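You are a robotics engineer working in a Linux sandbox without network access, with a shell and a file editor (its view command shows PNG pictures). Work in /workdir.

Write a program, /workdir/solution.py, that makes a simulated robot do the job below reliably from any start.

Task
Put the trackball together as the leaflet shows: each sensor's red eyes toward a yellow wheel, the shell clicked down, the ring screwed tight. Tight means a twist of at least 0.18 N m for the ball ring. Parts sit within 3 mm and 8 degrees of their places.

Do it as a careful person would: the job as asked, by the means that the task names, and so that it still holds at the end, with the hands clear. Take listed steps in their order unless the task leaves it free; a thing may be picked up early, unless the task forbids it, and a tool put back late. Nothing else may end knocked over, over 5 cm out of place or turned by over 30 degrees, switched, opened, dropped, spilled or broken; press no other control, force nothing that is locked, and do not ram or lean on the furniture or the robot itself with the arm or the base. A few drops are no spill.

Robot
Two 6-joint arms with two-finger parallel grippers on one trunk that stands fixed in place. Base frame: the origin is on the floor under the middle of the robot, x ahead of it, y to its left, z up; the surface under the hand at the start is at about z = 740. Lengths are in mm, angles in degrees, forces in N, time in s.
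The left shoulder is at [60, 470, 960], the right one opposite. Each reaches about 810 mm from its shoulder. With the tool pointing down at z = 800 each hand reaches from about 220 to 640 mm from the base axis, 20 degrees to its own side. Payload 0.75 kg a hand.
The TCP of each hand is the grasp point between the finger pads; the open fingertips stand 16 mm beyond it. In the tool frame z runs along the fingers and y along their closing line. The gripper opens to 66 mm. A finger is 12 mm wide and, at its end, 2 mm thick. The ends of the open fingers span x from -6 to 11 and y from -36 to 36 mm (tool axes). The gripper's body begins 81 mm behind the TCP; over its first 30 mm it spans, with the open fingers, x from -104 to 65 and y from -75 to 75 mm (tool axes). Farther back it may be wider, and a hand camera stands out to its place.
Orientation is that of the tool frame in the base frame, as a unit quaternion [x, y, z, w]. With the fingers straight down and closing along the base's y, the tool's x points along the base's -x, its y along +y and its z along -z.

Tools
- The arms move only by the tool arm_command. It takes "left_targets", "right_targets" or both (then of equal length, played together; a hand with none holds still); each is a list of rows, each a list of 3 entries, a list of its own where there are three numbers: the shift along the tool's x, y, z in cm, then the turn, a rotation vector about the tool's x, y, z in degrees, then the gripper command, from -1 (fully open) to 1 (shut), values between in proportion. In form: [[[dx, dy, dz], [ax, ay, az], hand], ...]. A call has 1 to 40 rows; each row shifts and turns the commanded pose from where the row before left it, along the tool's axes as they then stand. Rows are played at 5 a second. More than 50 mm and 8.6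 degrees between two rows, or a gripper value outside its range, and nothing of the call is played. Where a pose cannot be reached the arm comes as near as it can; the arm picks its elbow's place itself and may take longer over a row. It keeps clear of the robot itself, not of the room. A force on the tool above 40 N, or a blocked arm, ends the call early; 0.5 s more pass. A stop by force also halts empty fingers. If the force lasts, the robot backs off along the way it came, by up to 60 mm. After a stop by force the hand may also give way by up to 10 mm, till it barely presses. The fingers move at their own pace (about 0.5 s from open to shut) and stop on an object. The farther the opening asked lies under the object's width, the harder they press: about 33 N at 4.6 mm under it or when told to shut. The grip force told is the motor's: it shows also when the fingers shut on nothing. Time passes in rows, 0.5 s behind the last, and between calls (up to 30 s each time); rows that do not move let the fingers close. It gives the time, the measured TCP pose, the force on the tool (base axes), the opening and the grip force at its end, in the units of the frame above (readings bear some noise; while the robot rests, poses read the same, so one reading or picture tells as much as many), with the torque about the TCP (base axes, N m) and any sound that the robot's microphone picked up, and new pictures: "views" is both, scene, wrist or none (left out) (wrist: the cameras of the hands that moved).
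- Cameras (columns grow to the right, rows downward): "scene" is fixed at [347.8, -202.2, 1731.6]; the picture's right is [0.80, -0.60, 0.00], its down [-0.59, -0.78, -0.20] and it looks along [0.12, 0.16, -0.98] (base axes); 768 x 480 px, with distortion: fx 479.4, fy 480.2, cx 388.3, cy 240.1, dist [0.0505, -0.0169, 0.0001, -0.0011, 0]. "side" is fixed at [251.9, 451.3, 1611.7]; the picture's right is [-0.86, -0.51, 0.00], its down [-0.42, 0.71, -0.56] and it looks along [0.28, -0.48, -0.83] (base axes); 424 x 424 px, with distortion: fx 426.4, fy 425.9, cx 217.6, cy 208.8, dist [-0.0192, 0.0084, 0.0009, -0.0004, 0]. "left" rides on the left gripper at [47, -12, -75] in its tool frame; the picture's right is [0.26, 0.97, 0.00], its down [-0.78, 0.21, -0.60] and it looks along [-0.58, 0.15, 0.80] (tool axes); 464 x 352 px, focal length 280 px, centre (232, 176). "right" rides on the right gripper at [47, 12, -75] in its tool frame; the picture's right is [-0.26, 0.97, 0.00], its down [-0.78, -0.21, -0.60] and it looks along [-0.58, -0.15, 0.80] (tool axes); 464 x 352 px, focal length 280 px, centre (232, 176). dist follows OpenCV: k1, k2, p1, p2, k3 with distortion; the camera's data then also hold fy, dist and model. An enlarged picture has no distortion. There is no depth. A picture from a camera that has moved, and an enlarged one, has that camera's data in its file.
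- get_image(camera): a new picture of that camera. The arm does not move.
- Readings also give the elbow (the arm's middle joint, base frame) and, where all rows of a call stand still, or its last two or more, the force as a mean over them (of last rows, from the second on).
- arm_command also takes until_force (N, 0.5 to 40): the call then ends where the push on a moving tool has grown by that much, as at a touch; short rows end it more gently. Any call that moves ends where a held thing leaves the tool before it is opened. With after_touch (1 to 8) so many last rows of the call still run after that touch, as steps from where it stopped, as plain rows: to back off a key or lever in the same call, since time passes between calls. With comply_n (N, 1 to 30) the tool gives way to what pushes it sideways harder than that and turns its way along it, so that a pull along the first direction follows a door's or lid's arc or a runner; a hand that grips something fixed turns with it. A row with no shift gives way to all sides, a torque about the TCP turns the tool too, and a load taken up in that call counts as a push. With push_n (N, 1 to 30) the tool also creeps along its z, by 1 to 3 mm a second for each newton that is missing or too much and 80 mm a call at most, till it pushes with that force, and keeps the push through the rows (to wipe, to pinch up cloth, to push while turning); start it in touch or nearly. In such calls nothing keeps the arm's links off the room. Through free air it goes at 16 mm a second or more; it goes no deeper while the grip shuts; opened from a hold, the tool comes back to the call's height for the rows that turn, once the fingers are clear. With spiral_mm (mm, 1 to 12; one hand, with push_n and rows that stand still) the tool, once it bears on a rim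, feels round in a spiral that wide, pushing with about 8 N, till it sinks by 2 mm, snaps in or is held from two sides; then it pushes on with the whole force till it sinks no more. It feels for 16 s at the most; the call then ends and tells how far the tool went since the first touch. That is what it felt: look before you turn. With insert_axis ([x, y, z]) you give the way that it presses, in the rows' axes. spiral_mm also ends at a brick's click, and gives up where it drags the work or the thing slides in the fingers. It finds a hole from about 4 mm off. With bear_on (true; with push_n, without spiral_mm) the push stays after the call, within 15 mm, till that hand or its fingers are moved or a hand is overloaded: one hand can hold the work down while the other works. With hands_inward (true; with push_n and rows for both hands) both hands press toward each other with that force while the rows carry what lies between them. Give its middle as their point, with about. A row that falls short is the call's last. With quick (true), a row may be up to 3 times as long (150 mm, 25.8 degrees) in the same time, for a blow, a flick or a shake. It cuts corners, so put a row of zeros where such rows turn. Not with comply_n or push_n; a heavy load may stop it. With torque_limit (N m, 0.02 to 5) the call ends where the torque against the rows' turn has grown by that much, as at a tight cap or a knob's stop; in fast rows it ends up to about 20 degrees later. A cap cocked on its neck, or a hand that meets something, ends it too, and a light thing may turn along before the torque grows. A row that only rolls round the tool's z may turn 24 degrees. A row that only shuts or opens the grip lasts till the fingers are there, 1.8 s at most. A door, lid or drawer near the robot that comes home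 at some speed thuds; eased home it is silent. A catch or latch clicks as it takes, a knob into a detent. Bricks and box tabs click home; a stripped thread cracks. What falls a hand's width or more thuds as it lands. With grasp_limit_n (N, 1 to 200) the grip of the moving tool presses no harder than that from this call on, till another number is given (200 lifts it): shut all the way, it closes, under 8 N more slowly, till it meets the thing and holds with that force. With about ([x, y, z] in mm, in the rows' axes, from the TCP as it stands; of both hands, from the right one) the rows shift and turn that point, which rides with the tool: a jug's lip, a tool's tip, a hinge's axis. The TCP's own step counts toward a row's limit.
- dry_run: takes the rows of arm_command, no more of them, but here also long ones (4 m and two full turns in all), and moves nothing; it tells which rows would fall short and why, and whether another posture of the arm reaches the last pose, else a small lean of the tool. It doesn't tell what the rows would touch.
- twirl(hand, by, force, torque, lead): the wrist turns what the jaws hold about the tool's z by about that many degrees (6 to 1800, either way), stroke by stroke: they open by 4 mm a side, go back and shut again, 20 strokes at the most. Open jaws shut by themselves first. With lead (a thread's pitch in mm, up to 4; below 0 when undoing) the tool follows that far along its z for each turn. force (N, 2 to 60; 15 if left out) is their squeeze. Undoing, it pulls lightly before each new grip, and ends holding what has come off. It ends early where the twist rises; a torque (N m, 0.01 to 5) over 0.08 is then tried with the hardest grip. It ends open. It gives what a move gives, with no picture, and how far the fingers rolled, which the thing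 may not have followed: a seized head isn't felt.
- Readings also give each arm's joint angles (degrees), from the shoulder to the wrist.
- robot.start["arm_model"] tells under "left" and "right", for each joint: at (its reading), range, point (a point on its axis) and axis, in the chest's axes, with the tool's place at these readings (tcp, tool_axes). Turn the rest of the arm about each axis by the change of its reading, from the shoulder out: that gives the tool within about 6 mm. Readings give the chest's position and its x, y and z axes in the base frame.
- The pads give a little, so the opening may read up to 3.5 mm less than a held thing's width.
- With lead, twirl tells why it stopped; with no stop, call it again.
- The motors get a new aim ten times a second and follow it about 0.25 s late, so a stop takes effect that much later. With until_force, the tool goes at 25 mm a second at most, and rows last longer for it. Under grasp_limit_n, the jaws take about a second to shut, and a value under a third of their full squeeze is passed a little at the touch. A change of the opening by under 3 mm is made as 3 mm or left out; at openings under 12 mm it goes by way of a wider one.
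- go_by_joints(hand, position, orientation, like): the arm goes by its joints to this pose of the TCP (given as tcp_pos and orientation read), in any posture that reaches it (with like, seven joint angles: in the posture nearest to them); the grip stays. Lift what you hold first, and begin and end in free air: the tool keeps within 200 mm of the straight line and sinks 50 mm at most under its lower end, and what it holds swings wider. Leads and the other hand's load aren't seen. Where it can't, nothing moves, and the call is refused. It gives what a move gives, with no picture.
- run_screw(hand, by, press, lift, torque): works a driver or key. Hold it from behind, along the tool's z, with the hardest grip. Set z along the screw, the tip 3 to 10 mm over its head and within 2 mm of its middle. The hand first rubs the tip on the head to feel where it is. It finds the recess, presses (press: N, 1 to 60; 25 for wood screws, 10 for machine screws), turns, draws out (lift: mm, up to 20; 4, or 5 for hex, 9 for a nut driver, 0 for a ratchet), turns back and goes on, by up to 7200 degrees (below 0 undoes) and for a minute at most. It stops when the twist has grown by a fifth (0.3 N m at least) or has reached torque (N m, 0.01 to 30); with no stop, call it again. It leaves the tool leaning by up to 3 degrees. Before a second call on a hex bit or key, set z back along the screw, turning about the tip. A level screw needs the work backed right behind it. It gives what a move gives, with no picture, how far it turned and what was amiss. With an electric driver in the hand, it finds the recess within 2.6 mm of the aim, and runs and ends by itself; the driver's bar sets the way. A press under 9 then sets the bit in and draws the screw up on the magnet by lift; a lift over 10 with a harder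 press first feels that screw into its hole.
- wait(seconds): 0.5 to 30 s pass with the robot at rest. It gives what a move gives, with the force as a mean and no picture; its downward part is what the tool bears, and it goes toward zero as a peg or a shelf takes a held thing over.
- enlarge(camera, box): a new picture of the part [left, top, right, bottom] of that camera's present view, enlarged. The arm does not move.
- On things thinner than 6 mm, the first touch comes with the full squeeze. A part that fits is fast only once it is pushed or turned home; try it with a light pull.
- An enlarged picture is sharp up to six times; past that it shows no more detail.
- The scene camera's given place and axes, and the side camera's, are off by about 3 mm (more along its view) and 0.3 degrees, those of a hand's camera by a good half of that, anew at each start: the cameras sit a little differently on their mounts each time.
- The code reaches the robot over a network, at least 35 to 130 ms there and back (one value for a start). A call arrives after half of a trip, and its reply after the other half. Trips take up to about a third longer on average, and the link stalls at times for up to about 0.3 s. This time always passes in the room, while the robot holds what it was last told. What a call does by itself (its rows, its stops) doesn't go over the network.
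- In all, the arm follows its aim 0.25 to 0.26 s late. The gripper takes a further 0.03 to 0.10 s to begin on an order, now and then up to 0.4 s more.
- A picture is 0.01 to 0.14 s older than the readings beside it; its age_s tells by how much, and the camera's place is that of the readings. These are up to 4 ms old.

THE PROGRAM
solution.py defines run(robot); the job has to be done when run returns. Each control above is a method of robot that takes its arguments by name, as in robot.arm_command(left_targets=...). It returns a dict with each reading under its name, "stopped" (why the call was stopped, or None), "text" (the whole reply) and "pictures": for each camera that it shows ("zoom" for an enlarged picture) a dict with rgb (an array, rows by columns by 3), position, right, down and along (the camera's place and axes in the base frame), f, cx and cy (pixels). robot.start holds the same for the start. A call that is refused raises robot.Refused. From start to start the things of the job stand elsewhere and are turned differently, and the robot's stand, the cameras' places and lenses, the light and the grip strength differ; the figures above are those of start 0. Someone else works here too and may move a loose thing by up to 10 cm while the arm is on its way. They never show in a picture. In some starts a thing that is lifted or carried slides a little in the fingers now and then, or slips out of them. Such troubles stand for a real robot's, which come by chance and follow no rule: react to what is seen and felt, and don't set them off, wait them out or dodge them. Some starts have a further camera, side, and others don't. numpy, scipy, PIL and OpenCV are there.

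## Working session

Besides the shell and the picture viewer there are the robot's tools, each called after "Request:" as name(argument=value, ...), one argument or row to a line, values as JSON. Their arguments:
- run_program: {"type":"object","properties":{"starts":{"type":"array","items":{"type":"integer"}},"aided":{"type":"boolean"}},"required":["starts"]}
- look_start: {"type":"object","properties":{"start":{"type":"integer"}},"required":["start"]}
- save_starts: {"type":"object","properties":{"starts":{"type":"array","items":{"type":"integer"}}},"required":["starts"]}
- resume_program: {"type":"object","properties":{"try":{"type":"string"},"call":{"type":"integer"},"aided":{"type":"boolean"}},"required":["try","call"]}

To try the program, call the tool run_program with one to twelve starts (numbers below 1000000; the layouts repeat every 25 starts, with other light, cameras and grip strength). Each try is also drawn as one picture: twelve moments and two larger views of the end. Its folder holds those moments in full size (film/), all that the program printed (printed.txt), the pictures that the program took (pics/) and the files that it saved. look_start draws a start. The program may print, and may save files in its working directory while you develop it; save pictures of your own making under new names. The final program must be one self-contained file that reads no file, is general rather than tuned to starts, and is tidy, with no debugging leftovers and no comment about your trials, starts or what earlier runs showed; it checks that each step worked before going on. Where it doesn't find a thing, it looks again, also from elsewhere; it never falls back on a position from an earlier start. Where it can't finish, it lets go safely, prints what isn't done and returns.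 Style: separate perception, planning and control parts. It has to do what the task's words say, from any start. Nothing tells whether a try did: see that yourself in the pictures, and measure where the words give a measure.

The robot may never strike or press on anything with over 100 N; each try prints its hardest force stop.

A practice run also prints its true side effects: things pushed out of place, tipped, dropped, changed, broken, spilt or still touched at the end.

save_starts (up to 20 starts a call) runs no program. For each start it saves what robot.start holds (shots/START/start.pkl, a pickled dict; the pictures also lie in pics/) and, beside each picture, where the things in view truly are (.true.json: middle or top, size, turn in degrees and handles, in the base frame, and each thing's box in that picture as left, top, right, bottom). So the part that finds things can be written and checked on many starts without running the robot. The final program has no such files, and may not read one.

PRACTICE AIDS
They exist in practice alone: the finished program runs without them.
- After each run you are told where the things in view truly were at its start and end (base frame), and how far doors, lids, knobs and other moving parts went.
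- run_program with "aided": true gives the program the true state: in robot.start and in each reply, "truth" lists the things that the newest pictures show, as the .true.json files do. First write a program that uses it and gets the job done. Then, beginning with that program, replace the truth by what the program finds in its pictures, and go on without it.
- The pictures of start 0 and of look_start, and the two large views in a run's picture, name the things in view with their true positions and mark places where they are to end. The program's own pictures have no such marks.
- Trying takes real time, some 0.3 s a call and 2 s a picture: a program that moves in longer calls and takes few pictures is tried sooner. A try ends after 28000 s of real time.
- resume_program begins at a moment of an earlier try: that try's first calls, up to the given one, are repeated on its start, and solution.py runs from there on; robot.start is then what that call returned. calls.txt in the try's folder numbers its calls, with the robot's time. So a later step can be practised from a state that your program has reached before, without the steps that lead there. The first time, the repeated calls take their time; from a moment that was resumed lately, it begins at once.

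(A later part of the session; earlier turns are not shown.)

Request:
run_program(
  starts=[103,108,113,117,126,102,106,112,114,115,116,120],
)

```text
start 103: the program ran to its end; ended at 737 s after 462 calls; force stops 0; side effects: none; picture: runs/046_start103/film.png
truly, at the start (base frame, mm): trackball base middle [503.0, 30.0, 752.0], turned -94.0 degrees; encoder roller middle [587.0, 295.0, 756.0], turned -114.0 degrees; sensor board middle [552.0, 168.0, 762.0], turned -90.0 degrees; encoder roller middle [446.0, 139.0, 757.0], turned -174.0 degrees; sensor board middle [478.0, 167.0, 762.0], turned -90.0 degrees; idler roller middle [566.0, 122.0, 749.0], turned -67.0 degrees; tracker ball middle [570.0, -276.0, 773.0], turned -64.0 degrees; trackball shell middle [490.0, -140.0, 766.0], turned 42.0 degrees; ball ring middle [425.0, -292.0, 753.0], turned 111.0 degrees; roller holder middle [520.0, 220.0, 754.0], turned -90.0 degrees; shell holder middle [515.0, -205.0, 754.0], turned -95.0 degrees
truly, at the end (base frame, mm): trackball base middle [284.0, 21.0, 752.0], turned -94.0 degrees; encoder roller middle [282.0, -1.0, 760.0], turned -4.0 degrees; sensor board middle [252.0, 1.0, 760.0], turned -4.0 degrees; encoder roller middle [320.0, 31.0, 760.0], turned -94.0 degrees; sensor board middle [322.0, 61.0, 760.0], turned -94.0 degrees; idler roller middle [282.0, 37.0, 760.0], turned -139.0 degrees; tracker ball middle [297.0, 20.0, 771.0], turned -69.0 degrees; trackball shell middle [284.0, 21.0, 764.0], turned -94.0 degrees; ball ring middle [297.0, 20.0, 780.0], turned -79.0 degrees
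The trackball is assembled.

start 108: the program ran to its end; ended at 737 s after 457 calls; force stops 0; side effects: none; picture: runs/046_start108/film.png
truly, at the start (base frame, mm): trackball base middle [495.0, -27.0, 752.0], turned 87.0 degrees; encoder roller middle [535.0, 211.0, 763.0], turned -81.0 degrees; sensor board middle [536.0, 120.0, 762.0], turned -81.0 degrees; encoder roller middle [489.0, 204.0, 763.0], turned -81.0 degrees; sensor board middle [463.0, 109.0, 762.0], turned -81.0 degrees; idler roller middle [516.0, 71.0, 749.0], turned -118.0 degrees; tracker ball middle [582.0, -317.0, 773.0], turned -124.0 degrees; trackball shell middle [444.0, -191.0, 765.0], turned 47.0 degrees; ball ring middle [435.0, -367.0, 751.0], turned -40.0 degrees; shell holder middle [520.0, -250.0, 754.0], turned -90.0 degrees; roller holder middle [497.0, 167.0, 754.0], turned -81.0 degrees
truly, at the end (base frame, mm): trackball base middle [321.0, 33.0, 752.0], turned 81.0 degrees; encoder roller middle [285.0, 25.0, 760.0], turned 81.0 degrees; sensor board middle [355.0, 50.0, 760.0], turned 171.0 degrees; encoder roller middle [325.0, 55.0, 760.0], turned 171.0 degrees; sensor board middle [281.0, -5.0, 760.0], turned 81.0 degrees; idler roller middle [322.0, 17.0, 760.0], turned -144.0 degrees; tracker ball middle [309.0, 35.0, 771.0], turned -132.0 degrees; trackball shell middle [321.0, 33.0, 764.0], turned 81.0 degrees; ball ring middle [309.0, 35.0, 780.0], turned 155.0 degrees; roller holder middle [495.0, 167.0, 754.0], turned -82.0 degrees
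The trackball is assembled.

start 113: the program ran to its end; ended at 948 s after 567 calls; force stops 0; side effects: none; picture: runs/046_start113/film.png
truly, at the start (base frame, mm): trackball base middle [579.0, -27.0, 752.0], turned -25.0 degrees; encoder roller middle [586.0, 163.0, 758.0], turned -78.0 degrees; sensor board middle [552.0, 118.0, 762.0], turned -90.0 degrees; encoder roller middle [518.0, 208.0, 763.0], turned -90.0 degrees; sensor board middle [478.0, 118.0, 762.0], turned -90.0 degrees; idler roller middle [406.0, 183.0, 746.0], turned 77.0 degrees; tracker ball middle [567.0, -332.0, 773.0], turned -102.0 degrees; trackball shell middle [550.0, -208.0, 766.0], turned -102.0 degrees; ball ring middle [440.0, -323.0, 752.0], turned -89.0 degrees; shell holder middle [547.0, -254.0, 754.0], turned -102.0 degrees; roller holder middle [520.0, 170.0, 754.0], turned -90.0 degrees
truly, at the end (base frame, mm): trackball base middle [294.0, 15.0, 752.0], turned -25.0 degrees; encoder roller middle [314.0, 4.0, 760.0], turned 65.0 degrees; sensor board middle [301.0, -22.0, 760.0], turned 65.0 degrees; encoder roller middle [297.0, 52.0, 760.0], turned -25.0 degrees; sensor board middle [269.0, 64.0, 760.0], turned -25.0 degrees; idler roller middle [278.0, 18.0, 760.0], turned -70.0 degrees; tracker ball middle [299.0, 26.0, 771.0], turned -98.0 degrees; trackball shell middle [294.0, 15.0, 764.0], turned -25.0 degrees; ball ring middle [299.0, 26.0, 780.0], turned 95.0 degrees
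Setback: the right arm was stopped in row 6 (right hand): the held thing left the tool; the commanded pose is now the measured one.
Setback: the right arm was stopped in row 5 (right hand): the held thing left the tool; the commanded pose is now the measured one.
Setback: the right arm was stopped in row 5 (right hand): the held thing left the tool; the commanded pose is now the measured one.
The trackball is assembled.

start 117: the program ran to its end; ended at 799 s after 497 calls; force stops 0; side effects: none; picture: runs/046_start117/film.png
truly, at the start (base frame, mm): trackball base middle [514.0, 32.0, 752.0], turned 139.0 degrees; encoder roller middle [565.0, 279.0, 748.0], turned 97.0 degrees; sensor board middle [502.0, 168.0, 762.0], turned -90.0 degrees; encoder roller middle [360.0, 182.0, 748.0], turned 69.0 degrees; sensor board middle [428.0, 168.0, 762.0], turned -90.0 degrees; idler roller middle [395.0, 243.0, 756.0], turned 52.0 degrees; tracker ball middle [500.0, -317.0, 769.0], turned 9.0 degrees; trackball shell middle [399.0, -148.0, 765.0], turned 164.0 degrees; ball ring middle [415.0, -272.0, 755.0], turned 86.0 degrees; shell holder middle [462.0, -207.0, 754.0], turned -94.0 degrees; roller holder middle [470.0, 220.0, 754.0], turned -90.0 degrees
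truly, at the end (base frame, mm): trackball base middle [304.0, 40.0, 752.0], turned 137.0 degrees; encoder roller middle [289.0, 55.0, 760.0], turned -133.0 degrees; sensor board middle [312.0, -15.0, 760.0], turned 137.0 degrees; encoder roller middle [290.0, 5.0, 760.0], turned 137.0 degrees; sensor board middle [309.0, 77.0, 760.0], turned -133.0 degrees; idler roller middle [318.0, 31.0, 760.0], turned 92.0 degrees; tracker ball middle [296.0, 30.0, 771.0], turned 20.0 degrees; trackball shell middle [304.0, 40.0, 764.0], turned 137.0 degrees; ball ring middle [296.0, 30.0, 780.0], turned -71.0 degrees; shell holder middle [462.0, -207.0, 754.0], turned -94.0 degrees; roller holder middle [470.0, 220.0, 754.0], turned -90.0 degrees
Setback: the ring is not where it was.
The trackball is assembled.

start 126: the program ran to its end; ended at 974 s after 603 calls; force stops 0; side effects: none; picture: runs/046_start126/film.png
truly, at the start (base frame, mm): trackball base middle [494.0, 50.0, 752.0], turned -100.0 degrees; encoder roller middle [515.0, 258.0, 763.0], turned -90.0 degrees; sensor board middle [502.0, 168.0, 762.0], turned -90.0 degrees; encoder roller middle [373.0, 187.0, 748.0], turned 88.0 degrees; sensor board middle [428.0, 168.0, 762.0], turned -90.0 degrees; idler roller middle [375.0, 277.0, 746.0], turned 96.0 degrees; tracker ball middle [534.0, -254.0, 769.0], turned -131.0 degrees; trackball shell middle [403.0, -99.0, 765.0], turned -80.0 degrees; ball ring middle [384.0, -208.0, 755.0], turned 18.0 degrees; shell holder middle [458.0, -160.0, 754.0], turned -80.0 degrees; roller holder middle [470.0, 220.0, 754.0], turned -90.0 degrees
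truly, at the end (base frame, mm): trackball base middle [279.0, 39.0, 752.0], turned -97.0 degrees; encoder roller middle [315.0, 48.0, 760.0], turned -96.0 degrees; sensor board middle [502.0, 167.0, 762.0], turned -90.0 degrees; encoder roller middle [276.0, 17.0, 760.0], turned -7.0 degrees; sensor board middle [428.0, 167.0, 762.0], turned -90.0 degrees; idler roller middle [292.0, 234.0, 746.0], turned 0.0 degrees; tracker ball middle [534.0, -254.0, 769.0], turned -131.0 degrees; trackball shell middle [403.0, -99.0, 765.0], turned -80.0 degrees; ball ring middle [384.0, -208.0, 755.0], turned 18.0 degrees; shell holder middle [458.0, -160.0, 754.0], turned -80.0 degrees; roller holder middle [470.0, 220.0, 754.0], turned -90.0 degrees
Setback: the grip on the idler roller failed.
Setback: the idler roller is out of reach.
Setback: there is no room to take the idler roller.
Setback: there is no room to take the idler roller.
Setback: there is no room to take the idler roller.
Setback: there is no room to take the idler roller.
Setback: there is no room to take the idler roller.
Setback: there is no room to take the idler roller.
Setback: there is no room to take the idler roller.
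Setback: there is no room to take the idler roller.
Setback: there is no room to take the idler roller.
Setback: there is no room to take the idler roller.
Setback: there is no room to take the idler roller.
Setback: there is no room to take the idler roller.
Setback: there is no room to take the idler roller.
Setback: there is no room to take the idler roller.
Setback: there is no room to take the idler roller.
Setback: there is no room to take the idler roller.
Setback: there is no room to take the idler roller.
Setback: there is no room to take the idler roller.
Setback: there is no room to take the idler roller.
Setback: there is no room to take the idler roller.
Setback: there is no room to take the idler roller.
Setback: there is no room to take the idler roller.
Setback: there is no room to take the idler roller.
Not done: the idler roller is not fitted; the sensor is not fitted; the sensor is not fitted; the shell is not fitted; the ball is not fitted; the ring is not fitted; the ring is not tight.

start 102: the program ran to its end; ended at 761 s after 473 calls; force stops 0; side effects: none; picture: runs/046_start102/film.png
truly, at the start (base frame, mm): trackball base middle [468.0, 28.0, 752.0], turned -87.0 degrees; encoder roller middle [540.0, 254.0, 763.0], turned -93.0 degrees; sensor board middle [522.0, 164.0, 762.0], turned -93.0 degrees; encoder roller middle [495.0, 336.0, 748.0], turned -159.0 degrees; sensor board middle [448.0, 168.0, 762.0], turned -93.0 degrees; idler roller middle [475.0, 248.0, 756.0], turned 146.0 degrees; tracker ball middle [556.0, -272.0, 773.0], turned -90.0 degrees; trackball shell middle [485.0, -136.0, 766.0], turned -26.0 degrees; ball ring middle [485.0, -305.0, 755.0], turned -141.0 degrees; shell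 holder middle [520.0, -200.0, 754.0], turned -90.0 degrees; roller holder middle [493.0, 218.0, 754.0], turned -93.0 degrees
truly, at the end (base frame, mm): trackball base middle [283.0, 39.0, 752.0], turned -88.0 degrees; encoder roller middle [283.0, 17.0, 760.0], turned 2.0 degrees; sensor board middle [316.0, 84.0, 760.0], turned -88.0 degrees; encoder roller middle [317.0, 53.0, 760.0], turned -88.0 degrees; sensor board middle [253.0, 16.0, 760.0], turned 2.0 degrees; idler roller middle [279.0, 55.0, 760.0], turned -133.0 degrees; tracker ball middle [295.0, 40.0, 771.0], turned -88.0 degrees; trackball shell middle [283.0, 39.0, 764.0], turned -88.0 degrees; ball ring middle [295.0, 40.0, 780.0], turned 41.0 degrees; roller holder middle [493.0, 218.0, 754.0], turned -93.0 degrees
Setback: the base is not where it was.
The trackball is assembled.

start 106: the program ran to its end; ended at 740 s after 462 calls; force stops 0; side effects: none; picture: runs/046_start106/film.png
truly, at the start (base frame, mm): trackball base middle [459.0, 29.0, 752.0], turned 111.0 degrees; encoder roller middle [572.0, 207.0, 758.0], turned 75.0 degrees; sensor board middle [552.0, 168.0, 762.0], turned -90.0 degrees; encoder roller middle [518.0, 258.0, 763.0], turned -90.0 degrees; sensor board middle [478.0, 168.0, 762.0], turned -90.0 degrees; idler roller middle [422.0, 199.0, 749.0], turned 152.0 degrees; tracker ball middle [536.0, -310.0, 773.0], turned -99.0 degrees; trackball shell middle [463.0, -180.0, 766.0], turned 48.0 degrees; ball ring middle [455.0, -319.0, 755.0], turned 32.0 degrees; roller holder middle [520.0, 220.0, 754.0], turned -90.0 degrees; shell holder middle [511.0, -234.0, 754.0], turned -99.0 degrees; trackball leaflet middle [743.0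, -30.0, 873.0], turned -92.0 degrees
truly, at the end (base frame, mm): trackball base middle [316.0, 21.0, 752.0], turned 116.0 degrees; encoder roller middle [307.0, 42.0, 760.0], turned -154.0 degrees; sensor board middle [334.0, 54.0, 760.0], turned -154.0 degrees; encoder roller middle [290.0, -5.0, 760.0], turned 116.0 degrees; sensor board middle [303.0, -32.0, 760.0], turned 116.0 degrees; idler roller middle [326.0, 9.0, 760.0], turned 71.0 degrees; tracker ball middle [305.0, 16.0, 771.0], turned -102.0 degrees; trackball shell middle [316.0, 21.0, 764.0], turned 115.0 degrees; ball ring middle [305.0, 16.0, 780.0], turned -159.0 degrees; shell holder middle [511.0, -234.0, 754.0], turned -99.0 degrees
Setback: the left arm was stopped in row 3 (left hand): the held thing left the tool; the commanded pose is now the measured one.
The trackball is assembled.

start 112: the program ran to its end; ended at 757 s after 456 calls; force stops 0; side effects: none; picture: runs/046_start112/film.png
truly, at the start (base frame, mm): trackball base middle [549.0, 41.0, 752.0], turned 14.0 degrees; encoder roller middle [540.0, 384.0, 748.0], turned -62.0 degrees; sensor board middle [552.0, 168.0, 762.0], turned -90.0 degrees; encoder roller middle [404.0, 250.0, 748.0], turned -51.0 degrees; sensor board middle [478.0, 168.0, 762.0], turned -90.0 degrees; idler roller middle [421.0, 189.0, 749.0], turned 163.0 degrees; tracker ball middle [572.0, -304.0, 769.0], turned 119.0 degrees; trackball shell middle [499.0, -139.0, 766.0], turned 175.0 degrees; ball ring middle [431.0, -313.0, 751.0], turned -108.0 degrees; shell holder middle [520.0, -200.0, 754.0], turned -90.0 degrees; roller holder middle [520.0, 220.0, 754.0], turned -90.0 degrees
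truly, at the end (base frame, mm): trackball base middle [305.0, 13.0, 752.0], turned 18.0 degrees; encoder roller middle [281.0, 42.0, 760.0], turned 18.0 degrees; sensor board middle [335.0, -9.0, 760.0], turned 108.0 degrees; encoder roller middle [326.0, 20.0, 760.0], turned 108.0 degrees; sensor board middle [253.0, 32.0, 760.0], turned 18.0 degrees; idler roller middle [291.0, 5.0, 760.0], turned 153.0 degrees; tracker ball middle [301.0, 25.0, 771.0], turned 106.0 degrees; trackball shell middle [305.0, 13.0, 764.0], turned 18.0 degrees; ball ring middle [301.0, 25.0, 780.0], turned 54.0 degrees
The trackball is assembled.

start 114: the program ran to its end; ended at 692 s after 446 calls; force stops 0; side effects: none; picture: runs/046_start114/film.png
truly, at the start (base frame, mm): trackball base middle [517.0, 22.0, 752.0], turned -95.0 degrees; encoder roller middle [565.0, 258.0, 763.0], turned -90.0 degrees; sensor board middle [552.0, 168.0, 762.0], turned -90.0 degrees; encoder roller middle [518.0, 258.0, 763.0], turned -90.0 degrees; sensor board middle [478.0, 168.0, 762.0], turned -90.0 degrees; idler roller middle [439.0, 164.0, 756.0], turned -75.0 degrees; tracker ball middle [552.0, -238.0, 769.0], turned 64.0 degrees; trackball shell middle [463.0, -169.0, 766.0], turned 107.0 degrees; ball ring middle [440.0, -291.0, 752.0], turned 127.0 degrees; shell holder middle [527.0, -199.0, 754.0], turned -89.0 degrees; roller holder middle [520.0, 220.0, 754.0], turned -90.0 degrees
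truly, at the end (base frame, mm): trackball base middle [285.0, 18.0, 752.0], turned -90.0 degrees; encoder roller middle [319.0, 31.0, 760.0], turned -90.0 degrees; sensor board middle [254.0, -4.0, 760.0], turned 0.0 degrees; encoder roller middle [284.0, -4.0, 760.0], turned 0.0 degrees; sensor board middle [320.0, 61.0, 760.0], turned -90.0 degrees; idler roller middle [282.0, 34.0, 760.0], turned -135.0 degrees; tracker ball middle [297.0, 18.0, 771.0], turned 58.0 degrees; trackball shell middle [285.0, 18.0, 764.0], turned -90.0 degrees; ball ring middle [297.0, 18.0, 780.0], turned -40.0 degrees
The trackball is assembled.

start 115: the program ran to its end; ended at 721 s after 449 calls; force stops 0; side effects: none; picture: runs/046_start115/film.png
truly, at the start (base frame, mm): trackball base middle [473.0, 28.0, 752.0], turned 142.0 degrees; encoder roller middle [561.0, 362.0, 748.0], turned -25.0 degrees; sensor board middle [576.0, 165.0, 762.0], turned -91.0 degrees; encoder roller middle [412.0, 233.0, 748.0], turned 67.0 degrees; sensor board middle [502.0, 166.0, 762.0], turned -91.0 degrees; idler roller middle [514.0, 253.0, 756.0], turned -37.0 degrees; tracker ball middle [606.0, -318.0, 769.0], turned -55.0 degrees; trackball shell middle [485.0, -164.0, 766.0], turned -14.0 degrees; ball ring middle [483.0, -296.0, 754.0], turned -13.0 degrees; roller holder middle [545.0, 218.0, 754.0], turned -91.0 degrees; shell holder middle [564.0, -207.0, 754.0], turned -91.0 degrees
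truly, at the end (base frame, mm): trackball base middle [304.0, 35.0, 752.0], turned 144.0 degrees; encoder roller middle [286.0, 48.0, 760.0], turned -126.0 degrees; sensor board middle [304.0, 73.0, 760.0], turned -126.0 degrees; encoder roller middle [295.0, -1.0, 760.0], turned 144.0 degrees; sensor board middle [319.0, -18.0, 760.0], turned 144.0 degrees; idler roller middle [319.0, 28.0, 760.0], turned -81.0 degrees; tracker ball middle [297.0, 25.0, 771.0], turned -57.0 degrees; trackball shell middle [304.0, 35.0, 764.0], turned 145.0 degrees; ball ring middle [297.0, 25.0, 780.0], turned 171.0 degrees
The trackball is assembled.

start 116: the program ran to its end; ended at 879 s after 550 calls; force stops 0; side effects: none; picture: runs/046_start116/film.png
truly, at the start (base frame, mm): trackball base middle [540.0, 40.0, 752.0], turned -104.0 degrees; encoder roller middle [522.0, 202.0, 758.0], turned -4.0 degrees; sensor board middle [540.0, 166.0, 762.0], turned -91.0 degrees; encoder roller middle [499.0, 363.0, 748.0], turned -25.0 degrees; sensor board middle [466.0, 167.0, 762.0], turned -91.0 degrees; idler roller middle [431.0, 282.0, 756.0], turned -57.0 degrees; tracker ball middle [556.0, -278.0, 773.0], turned -97.0 degrees; trackball shell middle [470.0, -129.0, 764.0], turned -55.0 degrees; ball ring middle [443.0, -288.0, 753.0], turned -48.0 degrees; shell holder middle [529.0, -202.0, 754.0], turned -97.0 degrees; roller holder middle [509.0, 219.0, 754.0], turned -91.0 degrees
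truly, at the end (base frame, mm): trackball base middle [293.0, 34.0, 752.0], turned -105.0 degrees; encoder roller middle [286.0, 12.0, 760.0], turned -15.0 degrees; sensor board middle [337.0, 67.0, 760.0], turned -105.0 degrees; encoder roller middle [329.0, 37.0, 760.0], turned -105.0 degrees; sensor board middle [257.0, 20.0, 760.0], turned -15.0 degrees; idler roller middle [293.0, 50.0, 760.0], turned 30.0 degrees; tracker ball middle [305.0, 31.0, 771.0], turned -113.0 degrees; trackball shell middle [293.0, 34.0, 764.0], turned -105.0 degrees; ball ring middle [305.0, 31.0, 780.0], turned 149.0 degrees; roller holder middle [481.0, 215.0, 754.0], turned -98.0 degrees
Setback: the right arm was stopped in row 1 (right hand): the held thing left the tool; the commanded pose is now the measured one.
Setback: the ball cannot be seated as it is held.
The trackball is assembled.

start 120: the program ran to its end; ended at 752 s after 443 calls; force stops 0; side effects: none; picture: runs/046_start120/film.png
truly, at the start (base frame, mm): trackball base middle [439.0, 23.0, 752.0], turned -171.0 degrees; encoder roller middle [469.0, 116.0, 748.0], turned -2.0 degrees; sensor board middle [577.0, 166.0, 762.0], turned -93.0 degrees; encoder roller middle [552.0, 396.0, 748.0], turned -52.0 degrees; sensor board middle [503.0, 170.0, 762.0], turned -93.0 degrees; idler roller middle [520.0, 234.0, 756.0], turned -75.0 degrees; tracker ball middle [544.0, -283.0, 773.0], turned -102.0 degrees; trackball shell middle [497.0, -147.0, 766.0], turned -15.0 degrees; ball ring middle [454.0, -308.0, 753.0], turned 167.0 degrees; roller holder middle [548.0, 220.0, 754.0], turned -93.0 degrees; shell holder middle [524.0, -205.0, 754.0], turned -102.0 degrees
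truly, at the end (base frame, mm): trackball base middle [294.0, 48.0, 752.0], turned -168.0 degrees; encoder roller middle [315.0, 17.0, 760.0], turned -168.0 degrees; sensor board middle [267.0, 73.0, 760.0], turned -78.0 degrees; encoder roller middle [272.0, 44.0, 760.0], turned -78.0 degrees; sensor board middle [344.0, 23.0, 760.0], turned -168.0 degrees; idler roller middle [310.0, 54.0, 760.0], turned -33.0 degrees; tracker ball middle [297.0, 36.0, 771.0], turned -96.0 degrees; trackball shell middle [295.0, 48.0, 764.0], turned -168.0 degrees; ball ring middle [297.0, 36.0, 780.0], turned 11.0 degrees
The trackball is assembled.
```

```bash
cd /workdir && cp solution.py solution_046.py && python rl.py 046 6; grep -n "lifted" runs/046*/log.txt | awk -F'[][]' '{print $1, $2}' | awk '$NF<-4.5' | head -20; sed -n '/pick idler/,$p' runs/046_start126/log.txt | grep -v sink | head -70 | cut -c1-220
```

```text
046_start102 749 s The trackball is assembled. idle ['0.08', '0.09'] twist ['0.26', '0.25', '0.42']
  23 [] the base is not where it was.
046_start103 727 s The trackball is assembled. idle ['0.07', '0.06'] twist ['0.33', '0.31', '0.35']
046_start106 730 s The trackball is assembled. idle ['0.07', '0.08'] twist ['0.32', '0.35', '0.39']
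  59 [pick base left] the left arm was stopped in row 3 (left hand): the held thing left the tool; the commanded pose is now the measured one.
046_start108 727 s The trackball is assembled. idle ['0.08', '0.08'] twist ['0.35', '0.36', '0.44']
046_start112 747 s The trackball is assembled. idle ['0.10', '0.10'] twist ['0.36', '0.38', '0.38']
046_start113 938 s The trackball is assembled. idle ['0.09', '0.10'] twist ['0.24', '0.30', '0.38']
  60 [pick base right] the right arm was stopped in row 6 (right hand): the held thing left the tool; the commanded pose is now the measured one.
  114 [pick base right] the right arm was stopped in row 5 (right hand): the held thing left the tool; the commanded pose is now the measured one.
  183 [pick base right] the right arm was stopped in row 5 (right hand): the held thing left the tool; the commanded pose is now the measured one.
046_start114 683 s The trackball is assembled. idle ['0.10', '0.11'] twist ['0.33', '0.37', '0.43']
046_start115 712 s The trackball is assembled. idle ['0.11', '0.10'] twist ['0.15', '0.19', '0.39']
046_start116 869 s The trackball is assembled. idle ['0.09', '0.12'] twist ['0.22', '0.35', '0.41']
  462 [seat shell right] the right arm was stopped in row 1 (right hand): the held thing left the tool; the commanded pose is now the measured one.
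  534 [seat shell right] blocked (-1.70 -0.52 7.12 | -0.2 0.5 -0.0)
  600 [seat ball right] the ball cannot be seated as it is held.
  611 lay down ball
046_start117 789 s The trackball is assembled. idle ['0.07', '0.09'] twist ['0.21', '0.34', '0.40']
  196 lay down encoder
  608 [pick ring right] the ring is not where it was.
046_start120 742 s The trackball is assembled. idle ['0.09', '0.10'] twist ['0.35', '0.32', '0.39']
046_start126 965 s Not done: the idler roller is not fitted idle [] twist []
  246 [pick idler roller] the grip on the idler roller failed.
  305 lay down idler
  341 [lay down idler] the idler roller is out of reach.
  371 [lay down idler] there is no room to take the idler roller.
  398 [lay down idler] there is no room to take the idler roller.
  425 [lay down idler] there is no room to take the idler roller.
runs/046_start102/log.txt:222: 504    lifted  -1.5  -1.21 -5.34
runs/046_start113/log.txt:252: 680    lifted  -2.18 -1.05 -5.74
runs/046_start115/log.txt:196: 478    lifted  -0.55 -0.79 -4.92
runs/046_start116/log.txt:155: 356    lifted  -2.36  1.67 -5.19
 209 pick idler roller left [380.6 276.7 745.9 | -0.9 0.0 yaw 97.0] cost 86 w 12.0 24 prog 1 tilt 16
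 230   see#24 idler roller r6 s0.76 l1.00 /2 n191 (2.80 -2.10 -4.27 | -0.3 -2.7 -0.3)
 243    settled 6 (0.57 -0.20 0.25 | 0.0 -0.0 -0.3)
 246    width 22.8
 246 Setback: the grip on the idler roller failed.
 256 survey scene shell(411 -97 748;-82)3.7 base(288 41 741;-96)2.4 leaflet(650 -85 740;-80)1.9 roller h(478 222 740;-90)2.0 shell ho(465 -158 740;-80)2.3 ball(540 -251 769;1)2.5 ring(391 -204 750;-2)2.1 sensor(510 174 7
 269   see#25 base r30 s0.80 l0.99 /4 n357 (5.73 -0.62 0.31 | -0.4 -0.7 0.8)
 269    base [288.2 39.6 740.0 | -0.0 -0.0 yaw -96.4] [-1.14 -0.09 -0.36  0.56  0.33  0.42]
 284   see#26 roller holder r16 s0.82 l1.00 /3 n309 (-0.75 -3.05 -0.49 | -0.3 1.0 -0.1)
 284   see#27 idler roller r18 s0.92 l1.00 /6 n240 (1.20 1.18 0.08 | -2.2 0.2 1.5)
 284 pick idler roller left [381.8 279.2 746.1 | -0.2 0.0 yaw 96.2] cost 86 w 35.0 48.0 prog 0 tilt 0
 289   see#28 idler roller r6 s0.90 l1.00 /1 n229 (0.09 0.47 -0.43 | -0.0 0.4 0.2)
 295    settled 3 (-0.54 0.13 0.91 | -0.1 -0.3 0.0)
 300    at (0.12 0.14 -0.14 | -0.2 -0.0 -0.0)
 301    width 33.8
 305    lifted [ 0.37 -0.04 -0.01] [-0.7  1.1 -4.5]
 305   see#29 idler roller r5 s0.87 l0.98 /1 n187 (-0.19 0.79 -1.13 | 1.1 0.1 -0.3)
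 305 lay down idler roller [296.7 238.8 746.7 | 0.0 -0.1 yaw -89.7]
 341 Setback: the idler roller is out of reach.
 352 survey scene shell(411 -97 748;-82)3.7 base(288 41 741;-96)2.4 leaflet(650 -79 740;-80)1.9 roller h(478 222 740;-90)2.0 shell ho(465 -158 739;-80)2.3 ball(540 -251 769;-1)2.5 ring(391 -204 750;-2)2.1 sensor(510 174 
 363   see#30 base r30 s0.80 l0.99 /3 n356 (3.22 1.98 -0.34 | 0.1 -0.3 0.2)
 363    base [288.2 39.7 740.0 | -0.0 -0.0 yaw -96.5] [-1.29 -0.1  -0.36  0.8   0.33  0.13]
 371   see#31 idler roller r18 s0.78 l1.00 /6 n195 (0.17 1.43 -8.56 | 0.6 -1.1 -0.8)
 371 Setback: there is no room to take the idler roller.
 379 survey scene shell(410 -95 748;-81)3.7 base(288 41 741;-96)2.4 leaflet(650 -79 740;-80)1.9 roller h(478 222 740;-90)2.0 shell ho(465 -158 740;-80)2.3 ball(540 -251 769;1)2.5 ring(391 -204 750;-2)2.1 sensor(510 174 7
 390   see#32 base r30 s0.80 l0.99 /3 n354 (1.20 0.88 0.09 | -0.1 0.1 -0.0)
 390    base [288.3 39.7 740.0 | -0.0 -0.0 yaw -96.5] [-1.28 -0.19 -0.19  0.76  0.14  0.17]
 398   see#33 idler roller r18 s0.79 l1.00 /6 n198 (0.83 0.21 -6.33 | -0.6 -0.7 -0.7)
 398 Setback: there is no room to take the idler roller.
 407 survey scene shell(411 -97 748;-82)3.7 base(288 41 741;-96)2.4 leaflet(650 -85 740;-80)1.9 roller h(478 222 740;-90)2.0 shell ho(465 -158 739;-80)2.3 ball(540 -251 769;1)2.5 ring(391 -204 750;-2)2.1 sensor(510 174 7
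 418   see#34 base r30 s0.79 l0.99 /3 n352 (0.99 1.10 -0.13 | 0.0 -0.0 -0.1)
 418    base [288.0 40.3 740.0 | -0.0 -0.0 yaw -96.5] [-1.26 -0.25 -0.1   0.79  0.18  0.25]
 425   see#35 idler roller r18 s0.80 l1.00 /6 n202 (-1.14 1.81 -7.50 | 0.6 -5.9 -1.3)
 425 Setback: there is no room to take the idler roller.
 434 survey scene shell(411 -97 748;-82)3.7 base(288 41 741;-96)2.4 leaflet(650 -79 740;-80)1.9 roller h(478 222 740;-90)2.0 shell ho(465 -158 740;-80)2.3 ball(540 -251 769;1)2.5 ring(391 -204 750;-2)2.1 sensor(510 174 7
 444   see#36 base r30 s0.77 l0.98 /3 n346 (0.81 0.22 0.29 | -0.2 0.0 0.1)
 444    base [288.1 40.2 740.0 | -0.0 -0.0 yaw -96.5] [-1.23 -0.29  0.03  0.62 -0.02  0.3 ]
 452   see#37 idler roller r18 s0.77 l1.00 /6 n195 (-0.42 1.05 -4.99 | 0.4 -1.6 -1.0)
 452 Setback: there is no room to take the idler roller.
 460 survey scene shell(410 -95 748;-81)3.7 base(287 41 741;-96)2.4 leaflet(650 -85 740;-80)1.9 roller h(478 222 740;-90)2.0 shell ho(465 -158 740;-80)2.3 ball(540 -251 769;1)2.5 ring(391 -204 750;-2)2.1 sensor(510 174 7
 471   see#38 base r30 s0.77 l0.99 /4 n345 (0.67 1.16 -0.15 | 0.3 -0.0 -0.1)
 471    base [287.5 40.8 740.0 | -0.0 0.0 yaw -96.4] [-1.26 -0.32  0.05  0.84  0.16  0.32]
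 479   see#39 idler roller r18 s0.75 l1.00 /6 n186 (-0.78 1.44 -6.41 | -1.2 -0.4 -0.6)
 479 Setback: there is no room to take the idler roller.
 487 survey scene shell(411 -97 748;-82)3.7 base(288 41 741;-96)2.4 leaflet(650 -79 740;-80)1.9 roller h(478 222 740;-90)2.0 shell ho(465 -158 740;-80)2.3 ball(540 -251 769;-0)2.5 ring(391 -204 750;-2)2.1 sensor(510 174 
 498   see#40 base r30 s0.80 l0.97 /3 n357 (0.23 -0.29 0.15 | -0.2 -0.0 0.3)
 498    base [287.9 40.7 740.0 | -0.0 -0.0 yaw -96.5] [-1.21 -0.33  0.1   0.62  0.03  0.22]
 506   see#41 idler roller r18 s0.78 l1.00 /6 n194 (-0.43 1.44 -6.50 | 2.7 0.0 -0.8)
 506 Setback: there is no room to take the idler roller.
 514 survey scene shell(411 -97 748;-82)3.7 base(288 41 741;-96)2.4 leaflet(650 -85 740;-80)1.9 roller h(478 222 740;-90)2.0 shell ho(465 -158 740;-80)2.3 ball(540 -251 769;-1)2.5 ring(391 -204 750;-2)2.1 sensor(510 174 
 524   see#42 base r30 s0.80 l1.00 /3 n355 (0.42 0.48 -0.08 | -0.0 -0.1 -0.1)
 524    base [287.8 40.9 740.0 | 0.0 -0.0 yaw -96.4] [-1.18 -0.35  0.12  0.56  0.09  0.37]
 532   see#43 idler roller r18 s0.77 l1.00 /6 n195 (-1.19 2.96 -8.47 | 1.3 -1.0 -0.9)
 532 Setback: there is no room to take the idler roller.
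 541 survey scene shell(411 -97 748;-82)3.7 base(288 41 741;-96)2.4 leaflet(650 -79 740;-80)1.9 roller h(478 222 740;-90)2.0 shell ho(465 -158 740;-80)2.3 ball(540 -251 769;0)2.5 ring(391 -204 750;-2)2.1 sensor(510 174 7
 551   see#44 base r30 s0.78 l0.98 /3 n351 (-0.21 0.21 0.06 | -0.0 0.2 -0.1)
 551    base [287.7 40.6 740.0 | -0.0 -0.0 yaw -96.5] [-1.18 -0.37  0.17  0.64 -0.07  0.4 ]
 559   see#45 idler roller r18 s0.80 l1.00 /6 n200 (-1.76 2.40 -7.33 | -0.4 -8.1 -1.9)
 559 Setback: there is no room to take the idler roller.
 568 survey scene shell(411 -97 748;-82)3.7 base(288 41 741;-96)2.4 leaflet(650 -79 740;-80)1.9 roller h(478 222 740;-90)2.0 shell ho(465 -158 739;-80)2.2 ball(540 -251 769;1)2.5 ring(391 -204 750;-2)2.1 sensor(510 174 7
 578   see#46 base r30 s0.76 l0.98 /3 n338 (0.40 0.36 0.19 | -0.0 0.0 0.1)
 578    base [287.7 40.6 740.0 | -0.0 -0.0 yaw -96.5] [-1.17 -0.38  0.24  0.62 -0.14  0.31]
 585   see#47 idler roller r18 s0.77 l1.00 /6 n195 (-1.24 2.60 -9.10 | 0.9 -1.1 -0.9)
 585 Setback: there is no room to take the idler roller.
 594 survey scene shell(411 -97 748;-82)3.8 base(287 41 741;-96)2.4 leaflet(650 -79 740;-80)1.9 roller h(478 222 740;-90)2.0 shell ho(465 -158 740;-80)2.3 ball(540 -251 769;-0)2.5 ring(391 -204 750;-2)2.1 sensor(510 174 
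 604   see#48 base r30 s0.79 l0.98 /3 n351 (0.69 0.14 0.08 | -0.0 -0.2 -0.1)
 604    base [287.6 41.1 740.0 | 0.0 -0.0 yaw -96.5] [-1.15 -0.38  0.25  0.5  -0.03  0.5 ]
 612   see#49 idler roller r18 s0.77 l1.00 /6 n194 (-1.59 3.29 -9.04 | -0.2 -1.2 -0.8)
 612 Setback: there is no room to take the idler roller.
 621 survey scene shell(410 -95 748;-81)3.7 base(288 41 741;-96)2.4 leaflet(650 -79 740;-80)1.9 roller h(478 222 740;-90)2.0 shell ho(465 -158 740;-80)2.3 ball(540 -251 769;1)2.5 ring(391 -204 750;-2)2.1 sensor(510 174 7
```

```bash
cd /workdir && export OMP_NUM_THREADS=1 OPENBLAS_NUM_THREADS=1; grep -n -B8 -A3 "209 pick idler" runs/046_start126/log.txt | cut -c1-200; sed -n '/ 230   see#24/,/246 Setback/p' runs/046_start126/log.txt | cut -c1-200; sed -n '/305 lay down/,/341 Setback/p' runs/046_start126/log.txt | cut -c1-200; grep "352 survey" runs/046_start126/log.txt; cat vm.py; python vm.py 046_start126:22,23,24,27,31,33; cat src/40_chain.py
```

```text
81- 191       sink (0.45 0.64 -3.27 | -0.1 0.2 -0.2) lag 4.8 [-1.5  2.2 10.1]
82- 193       sink (0.55 0.63 -3.27 | -0.1 0.2 -0.2) lag 8.0 [-2.5  3.2 14. ]
83- 193    down (0.85 -0.65 0.19 | -0.1 -0.2 0.2)
84- 198   see#20 base r12 s0.69 l0.88 /2 n324 (0.03 -0.42 -0.12 | 0.1 -0.1 -0.0)
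85- 198    base [282.8 38.1 740.0 | 0.0 0.0 yaw -96.0] [-1.11 -0.04 -0.46  1.37  0.37  0.73]
86- 198   see#21 encoder roller r4 s0.90 l0.86 /2 n318 (-0.12 0.13 -0.99 | 0.2 1.4 0.0)
87- 209   see#22 roller holder r16 s0.83 l1.00 /3 n340 (-1.01 -3.09 -0.44 | -0.9 0.3 0.1)
88- 209   see#23 idler roller r18 s0.89 l1.00 /6 n237 (-1.13 2.57 -0.12 | -0.6 0.9 2.2)
89: 209 pick idler roller left [380.6 276.7 745.9 | -0.9 0.0 yaw 97.0] cost 86 w 12.0 24 prog 1 tilt 16
90- 230   see#24 idler roller r6 s0.76 l1.00 /2 n191 (2.80 -2.10 -4.27 | -0.3 -2.7 -0.3)
91- 243    settled 6 (0.57 -0.20 0.25 | 0.0 -0.0 -0.3)
92- 244       sink (2.45 -0.25 -10.48 | 0.0 0.1 -0.2) lag 2.9 [-8.4  4.3 13.3]
 230   see#24 idler roller r6 s0.76 l1.00 /2 n191 (2.80 -2.10 -4.27 | -0.3 -2.7 -0.3)
 243    settled 6 (0.57 -0.20 0.25 | 0.0 -0.0 -0.3)
 244       sink (2.45 -0.25 -10.48 | 0.0 0.1 -0.2) lag 2.9 [-8.4  4.3 13.3]
 246       sink (2.60 -1.14 -10.20 | 0.1 0.2 -0.1) lag 6.6 [-13.7   7.2  27.3]
 246    width 22.8
 246 Setback: the grip on the idler roller failed.
 305 lay down idler roller [296.7 238.8 746.7 | 0.0 -0.1 yaw -89.7]
 325       sink (-0.61 -0.87 -20.66 | -0.2 -0.2 -0.4) lag -0.1 [ 0.8 -0.7  3. ]
 327       sink (-0.29 -0.89 -16.34 | -0.2 -0.1 -0.4) lag -0.5 [ 1.3 -0.4  1.9]
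 329       sink (-0.63 -0.63 -12.60 | -0.1 -0.2 -0.4) lag -0.2 [ 0.2 -1.3  2.8]
 330       sink (-0.61 -0.64 -8.78 | -0.2 -0.1 -0.4) lag -0.0 [ 0.  -0.7  2.5]
 332       sink (-0.18 -1.22 -7.79 | -0.1 0.0 -0.4) lag 3.0 [-2.9  2.4 14. ]
 334       sink (0.77 -1.94 -6.09 | 0.2 0.3 -0.6) lag 5.3 [-3.9  1.6 19.2]
 335       sink (1.59 -2.43 -3.99 | 0.4 0.4 -0.6) lag 7.2 [-3.6  2.4 24.2]
 341 Setback: the idler roller is out of reach.
 352 survey scene shell(411 -97 748;-82)3.7 base(288 41 741;-96)2.4 leaflet(650 -79 740;-80)1.9 roller h(478 222 740;-90)2.0 shell ho(465 -158 739;-80)2.3 ball(540 -251 769;-1)2.5 ring(391 -204 750;-2)2.1 sensor(510 174 762;90)1.7 sensor(436 174 762;90)1.7 idler ro(302 235 747;1)3.3
# several runs' looks: python vm.py 041_start105:48 041_start108:42 ...
from vs import *
ims=[]
for a in sys.argv[1:]:
    run,ns=a.split(':')
    for n in map(int,ns.split(',')):
        v,sh,g,o,fit,r,sw=load_see(run,n)
        im=draw(v,[(sh,fit)],o,k=0.9,gain=1.3)
        cv2.putText(im,'%s:%d'%(run.split('start')[-1],n),(5,22),0,0.7,(0,255,255),2); ims.append(im)
cols=min(4,len(ims))
while len(ims)%cols: ims.append(np.zeros_like(ims[0]))
cv2.imwrite('v/see.jpg',np.vstack([np.hstack(ims[i:i+cols]) for i in range(0,len(ims),cols)]))
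# ----------------------------------------------------------------------------- planning: the arm's kinematics

JOINTS = [0, 1, 3, 4, 5, 6]
WRIST_REACH = 592.0


class Chain:
    """Kinematics of one arm up to the point between its fingertips, with joint angles in degrees."""

    def __init__(self, model, chest):
        self.rest = np.array(model["at"], float)[JOINTS]
        self.limits = np.array(model["range"], float)[JOINTS]
        self.points = apply(chest, np.array(model["point"], float)[JOINTS])
        self.axes = unit(np.array(model["axis"], float)[JOINTS]) @ chest[:3, :3].T
        self.tool = chest @ pose(model["tcp"], Rotation.from_matrix(np.array(model["tool_axes"]).T).as_matrix()) @ TIP
        self.roll_sign = np.sign(self.axes[5] @ self.tool[:3, 2])

    def links(self, joints):
        """The tool's pose, and each joint's point and axis."""
        rotation, shift, points, axes = np.eye(3), np.zeros(3), [], []
        for point, axis, change in zip(self.points, self.axes, joints - self.rest):
            points.append(rotation @ point + shift)
            axes.append(rotation @ axis)
            rotation = rotation @ turn(axis * change)
            shift = points[-1] - rotation @ point
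        return pose(shift, rotation) @ self.tool, np.array(points), np.array(axes)

    def forward(self, joints):
        return self.links(joints)[0]

    def jacobian(self, joints):
        """The tool's pose, and its shift (mm) and turn (degrees) per degree of each joint."""
        tool, points, axes = self.links(joints)
        return tool, np.r_[np.radians(np.cross(axes, tool[:3, 3] - points)).T, axes.T]

    def inverse(self, target, joints):
        """Joint angles near the given ones that reach the target, or None."""
        joints = np.array(joints, float)
        for _ in range(25):
            tool, jacobian = self.jacobian(joints)
            error = np.r_[target[:3, 3] - tool[:3, 3], turn_of(target[:3, :3] @ tool[:3, :3].T)]
            if np.abs(error).max() < 0.002:
                return joints
            step = np.linalg.solve(jacobian.T @ jacobian + 1e-5 * np.eye(6), jacobian.T @ error)
            joints += step / max(1.0, np.abs(step).max() / 25)
        return None

    def wrist(self, target):
        """Where the wrist is, from the shoulder, with the hand at the target."""
        return apply(target, apply(inv(self.tool), self.points[4])) - self.points[1]

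    def stretch(self, target):
        """A cost of coming near the end of the arm's reach."""
        length = np.linalg.norm(self.wrist(target))
        return max(0.0, length - (WRIST_REACH - 22)) if length < WRIST_REACH else np.inf

    def works_at(self, *targets):
        """Whether the arm reaches all targets without its last joint coming near a limit or unwinding."""
        postures = [self.reach(target) for target in targets]
        if any(joints is None for joints in postures):
            return False
        rolls = np.array(postures)[:, 5]
        return np.abs(rolls).max() < 164 and np.ptp(rolls) < 90

    def reach(self, target):
        """Joint angles, elbow up and well within the limits, that reach the target, or None."""
        wrist = self.wrist(target)
        if np.linalg.norm(wrist) > WRIST_REACH:
            return None
        seed = np.array([-heading(wrist), 35.0, 75.0, 0.0, 60.0, 0.0])
        rest = self.forward(seed)[:3, :3].T @ target[:3, :3]
        seed[5] = self.roll_sign * heading(rest[:2, 0] + [rest[1, 1], -rest[0, 1]])
        joints = self.inverse(target, seed)
        if joints is None:
            return None
        joints[5] = wrap(joints[5])
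        roomy = (joints > self.limits[:, 0] + 7).all() and (joints < self.limits[:, 1] - 7).all()
        return joints if roomy and joints[4] > 12 and abs(joints[3]) < 85 else None

    def leaning(self, target):
        """The target, leaned away from the shoulder no more than it takes to reach it, or None."""
        across = unit(np.cross(target[:3, 3] - self.points[1], Z))
        for lean in range(0, 61, 3):
            hand = pose(target[:3, 3], turn(across * lean) @ target[:3, :3])
            if self.reach(hand) is not None:
                return hand
        return None
```

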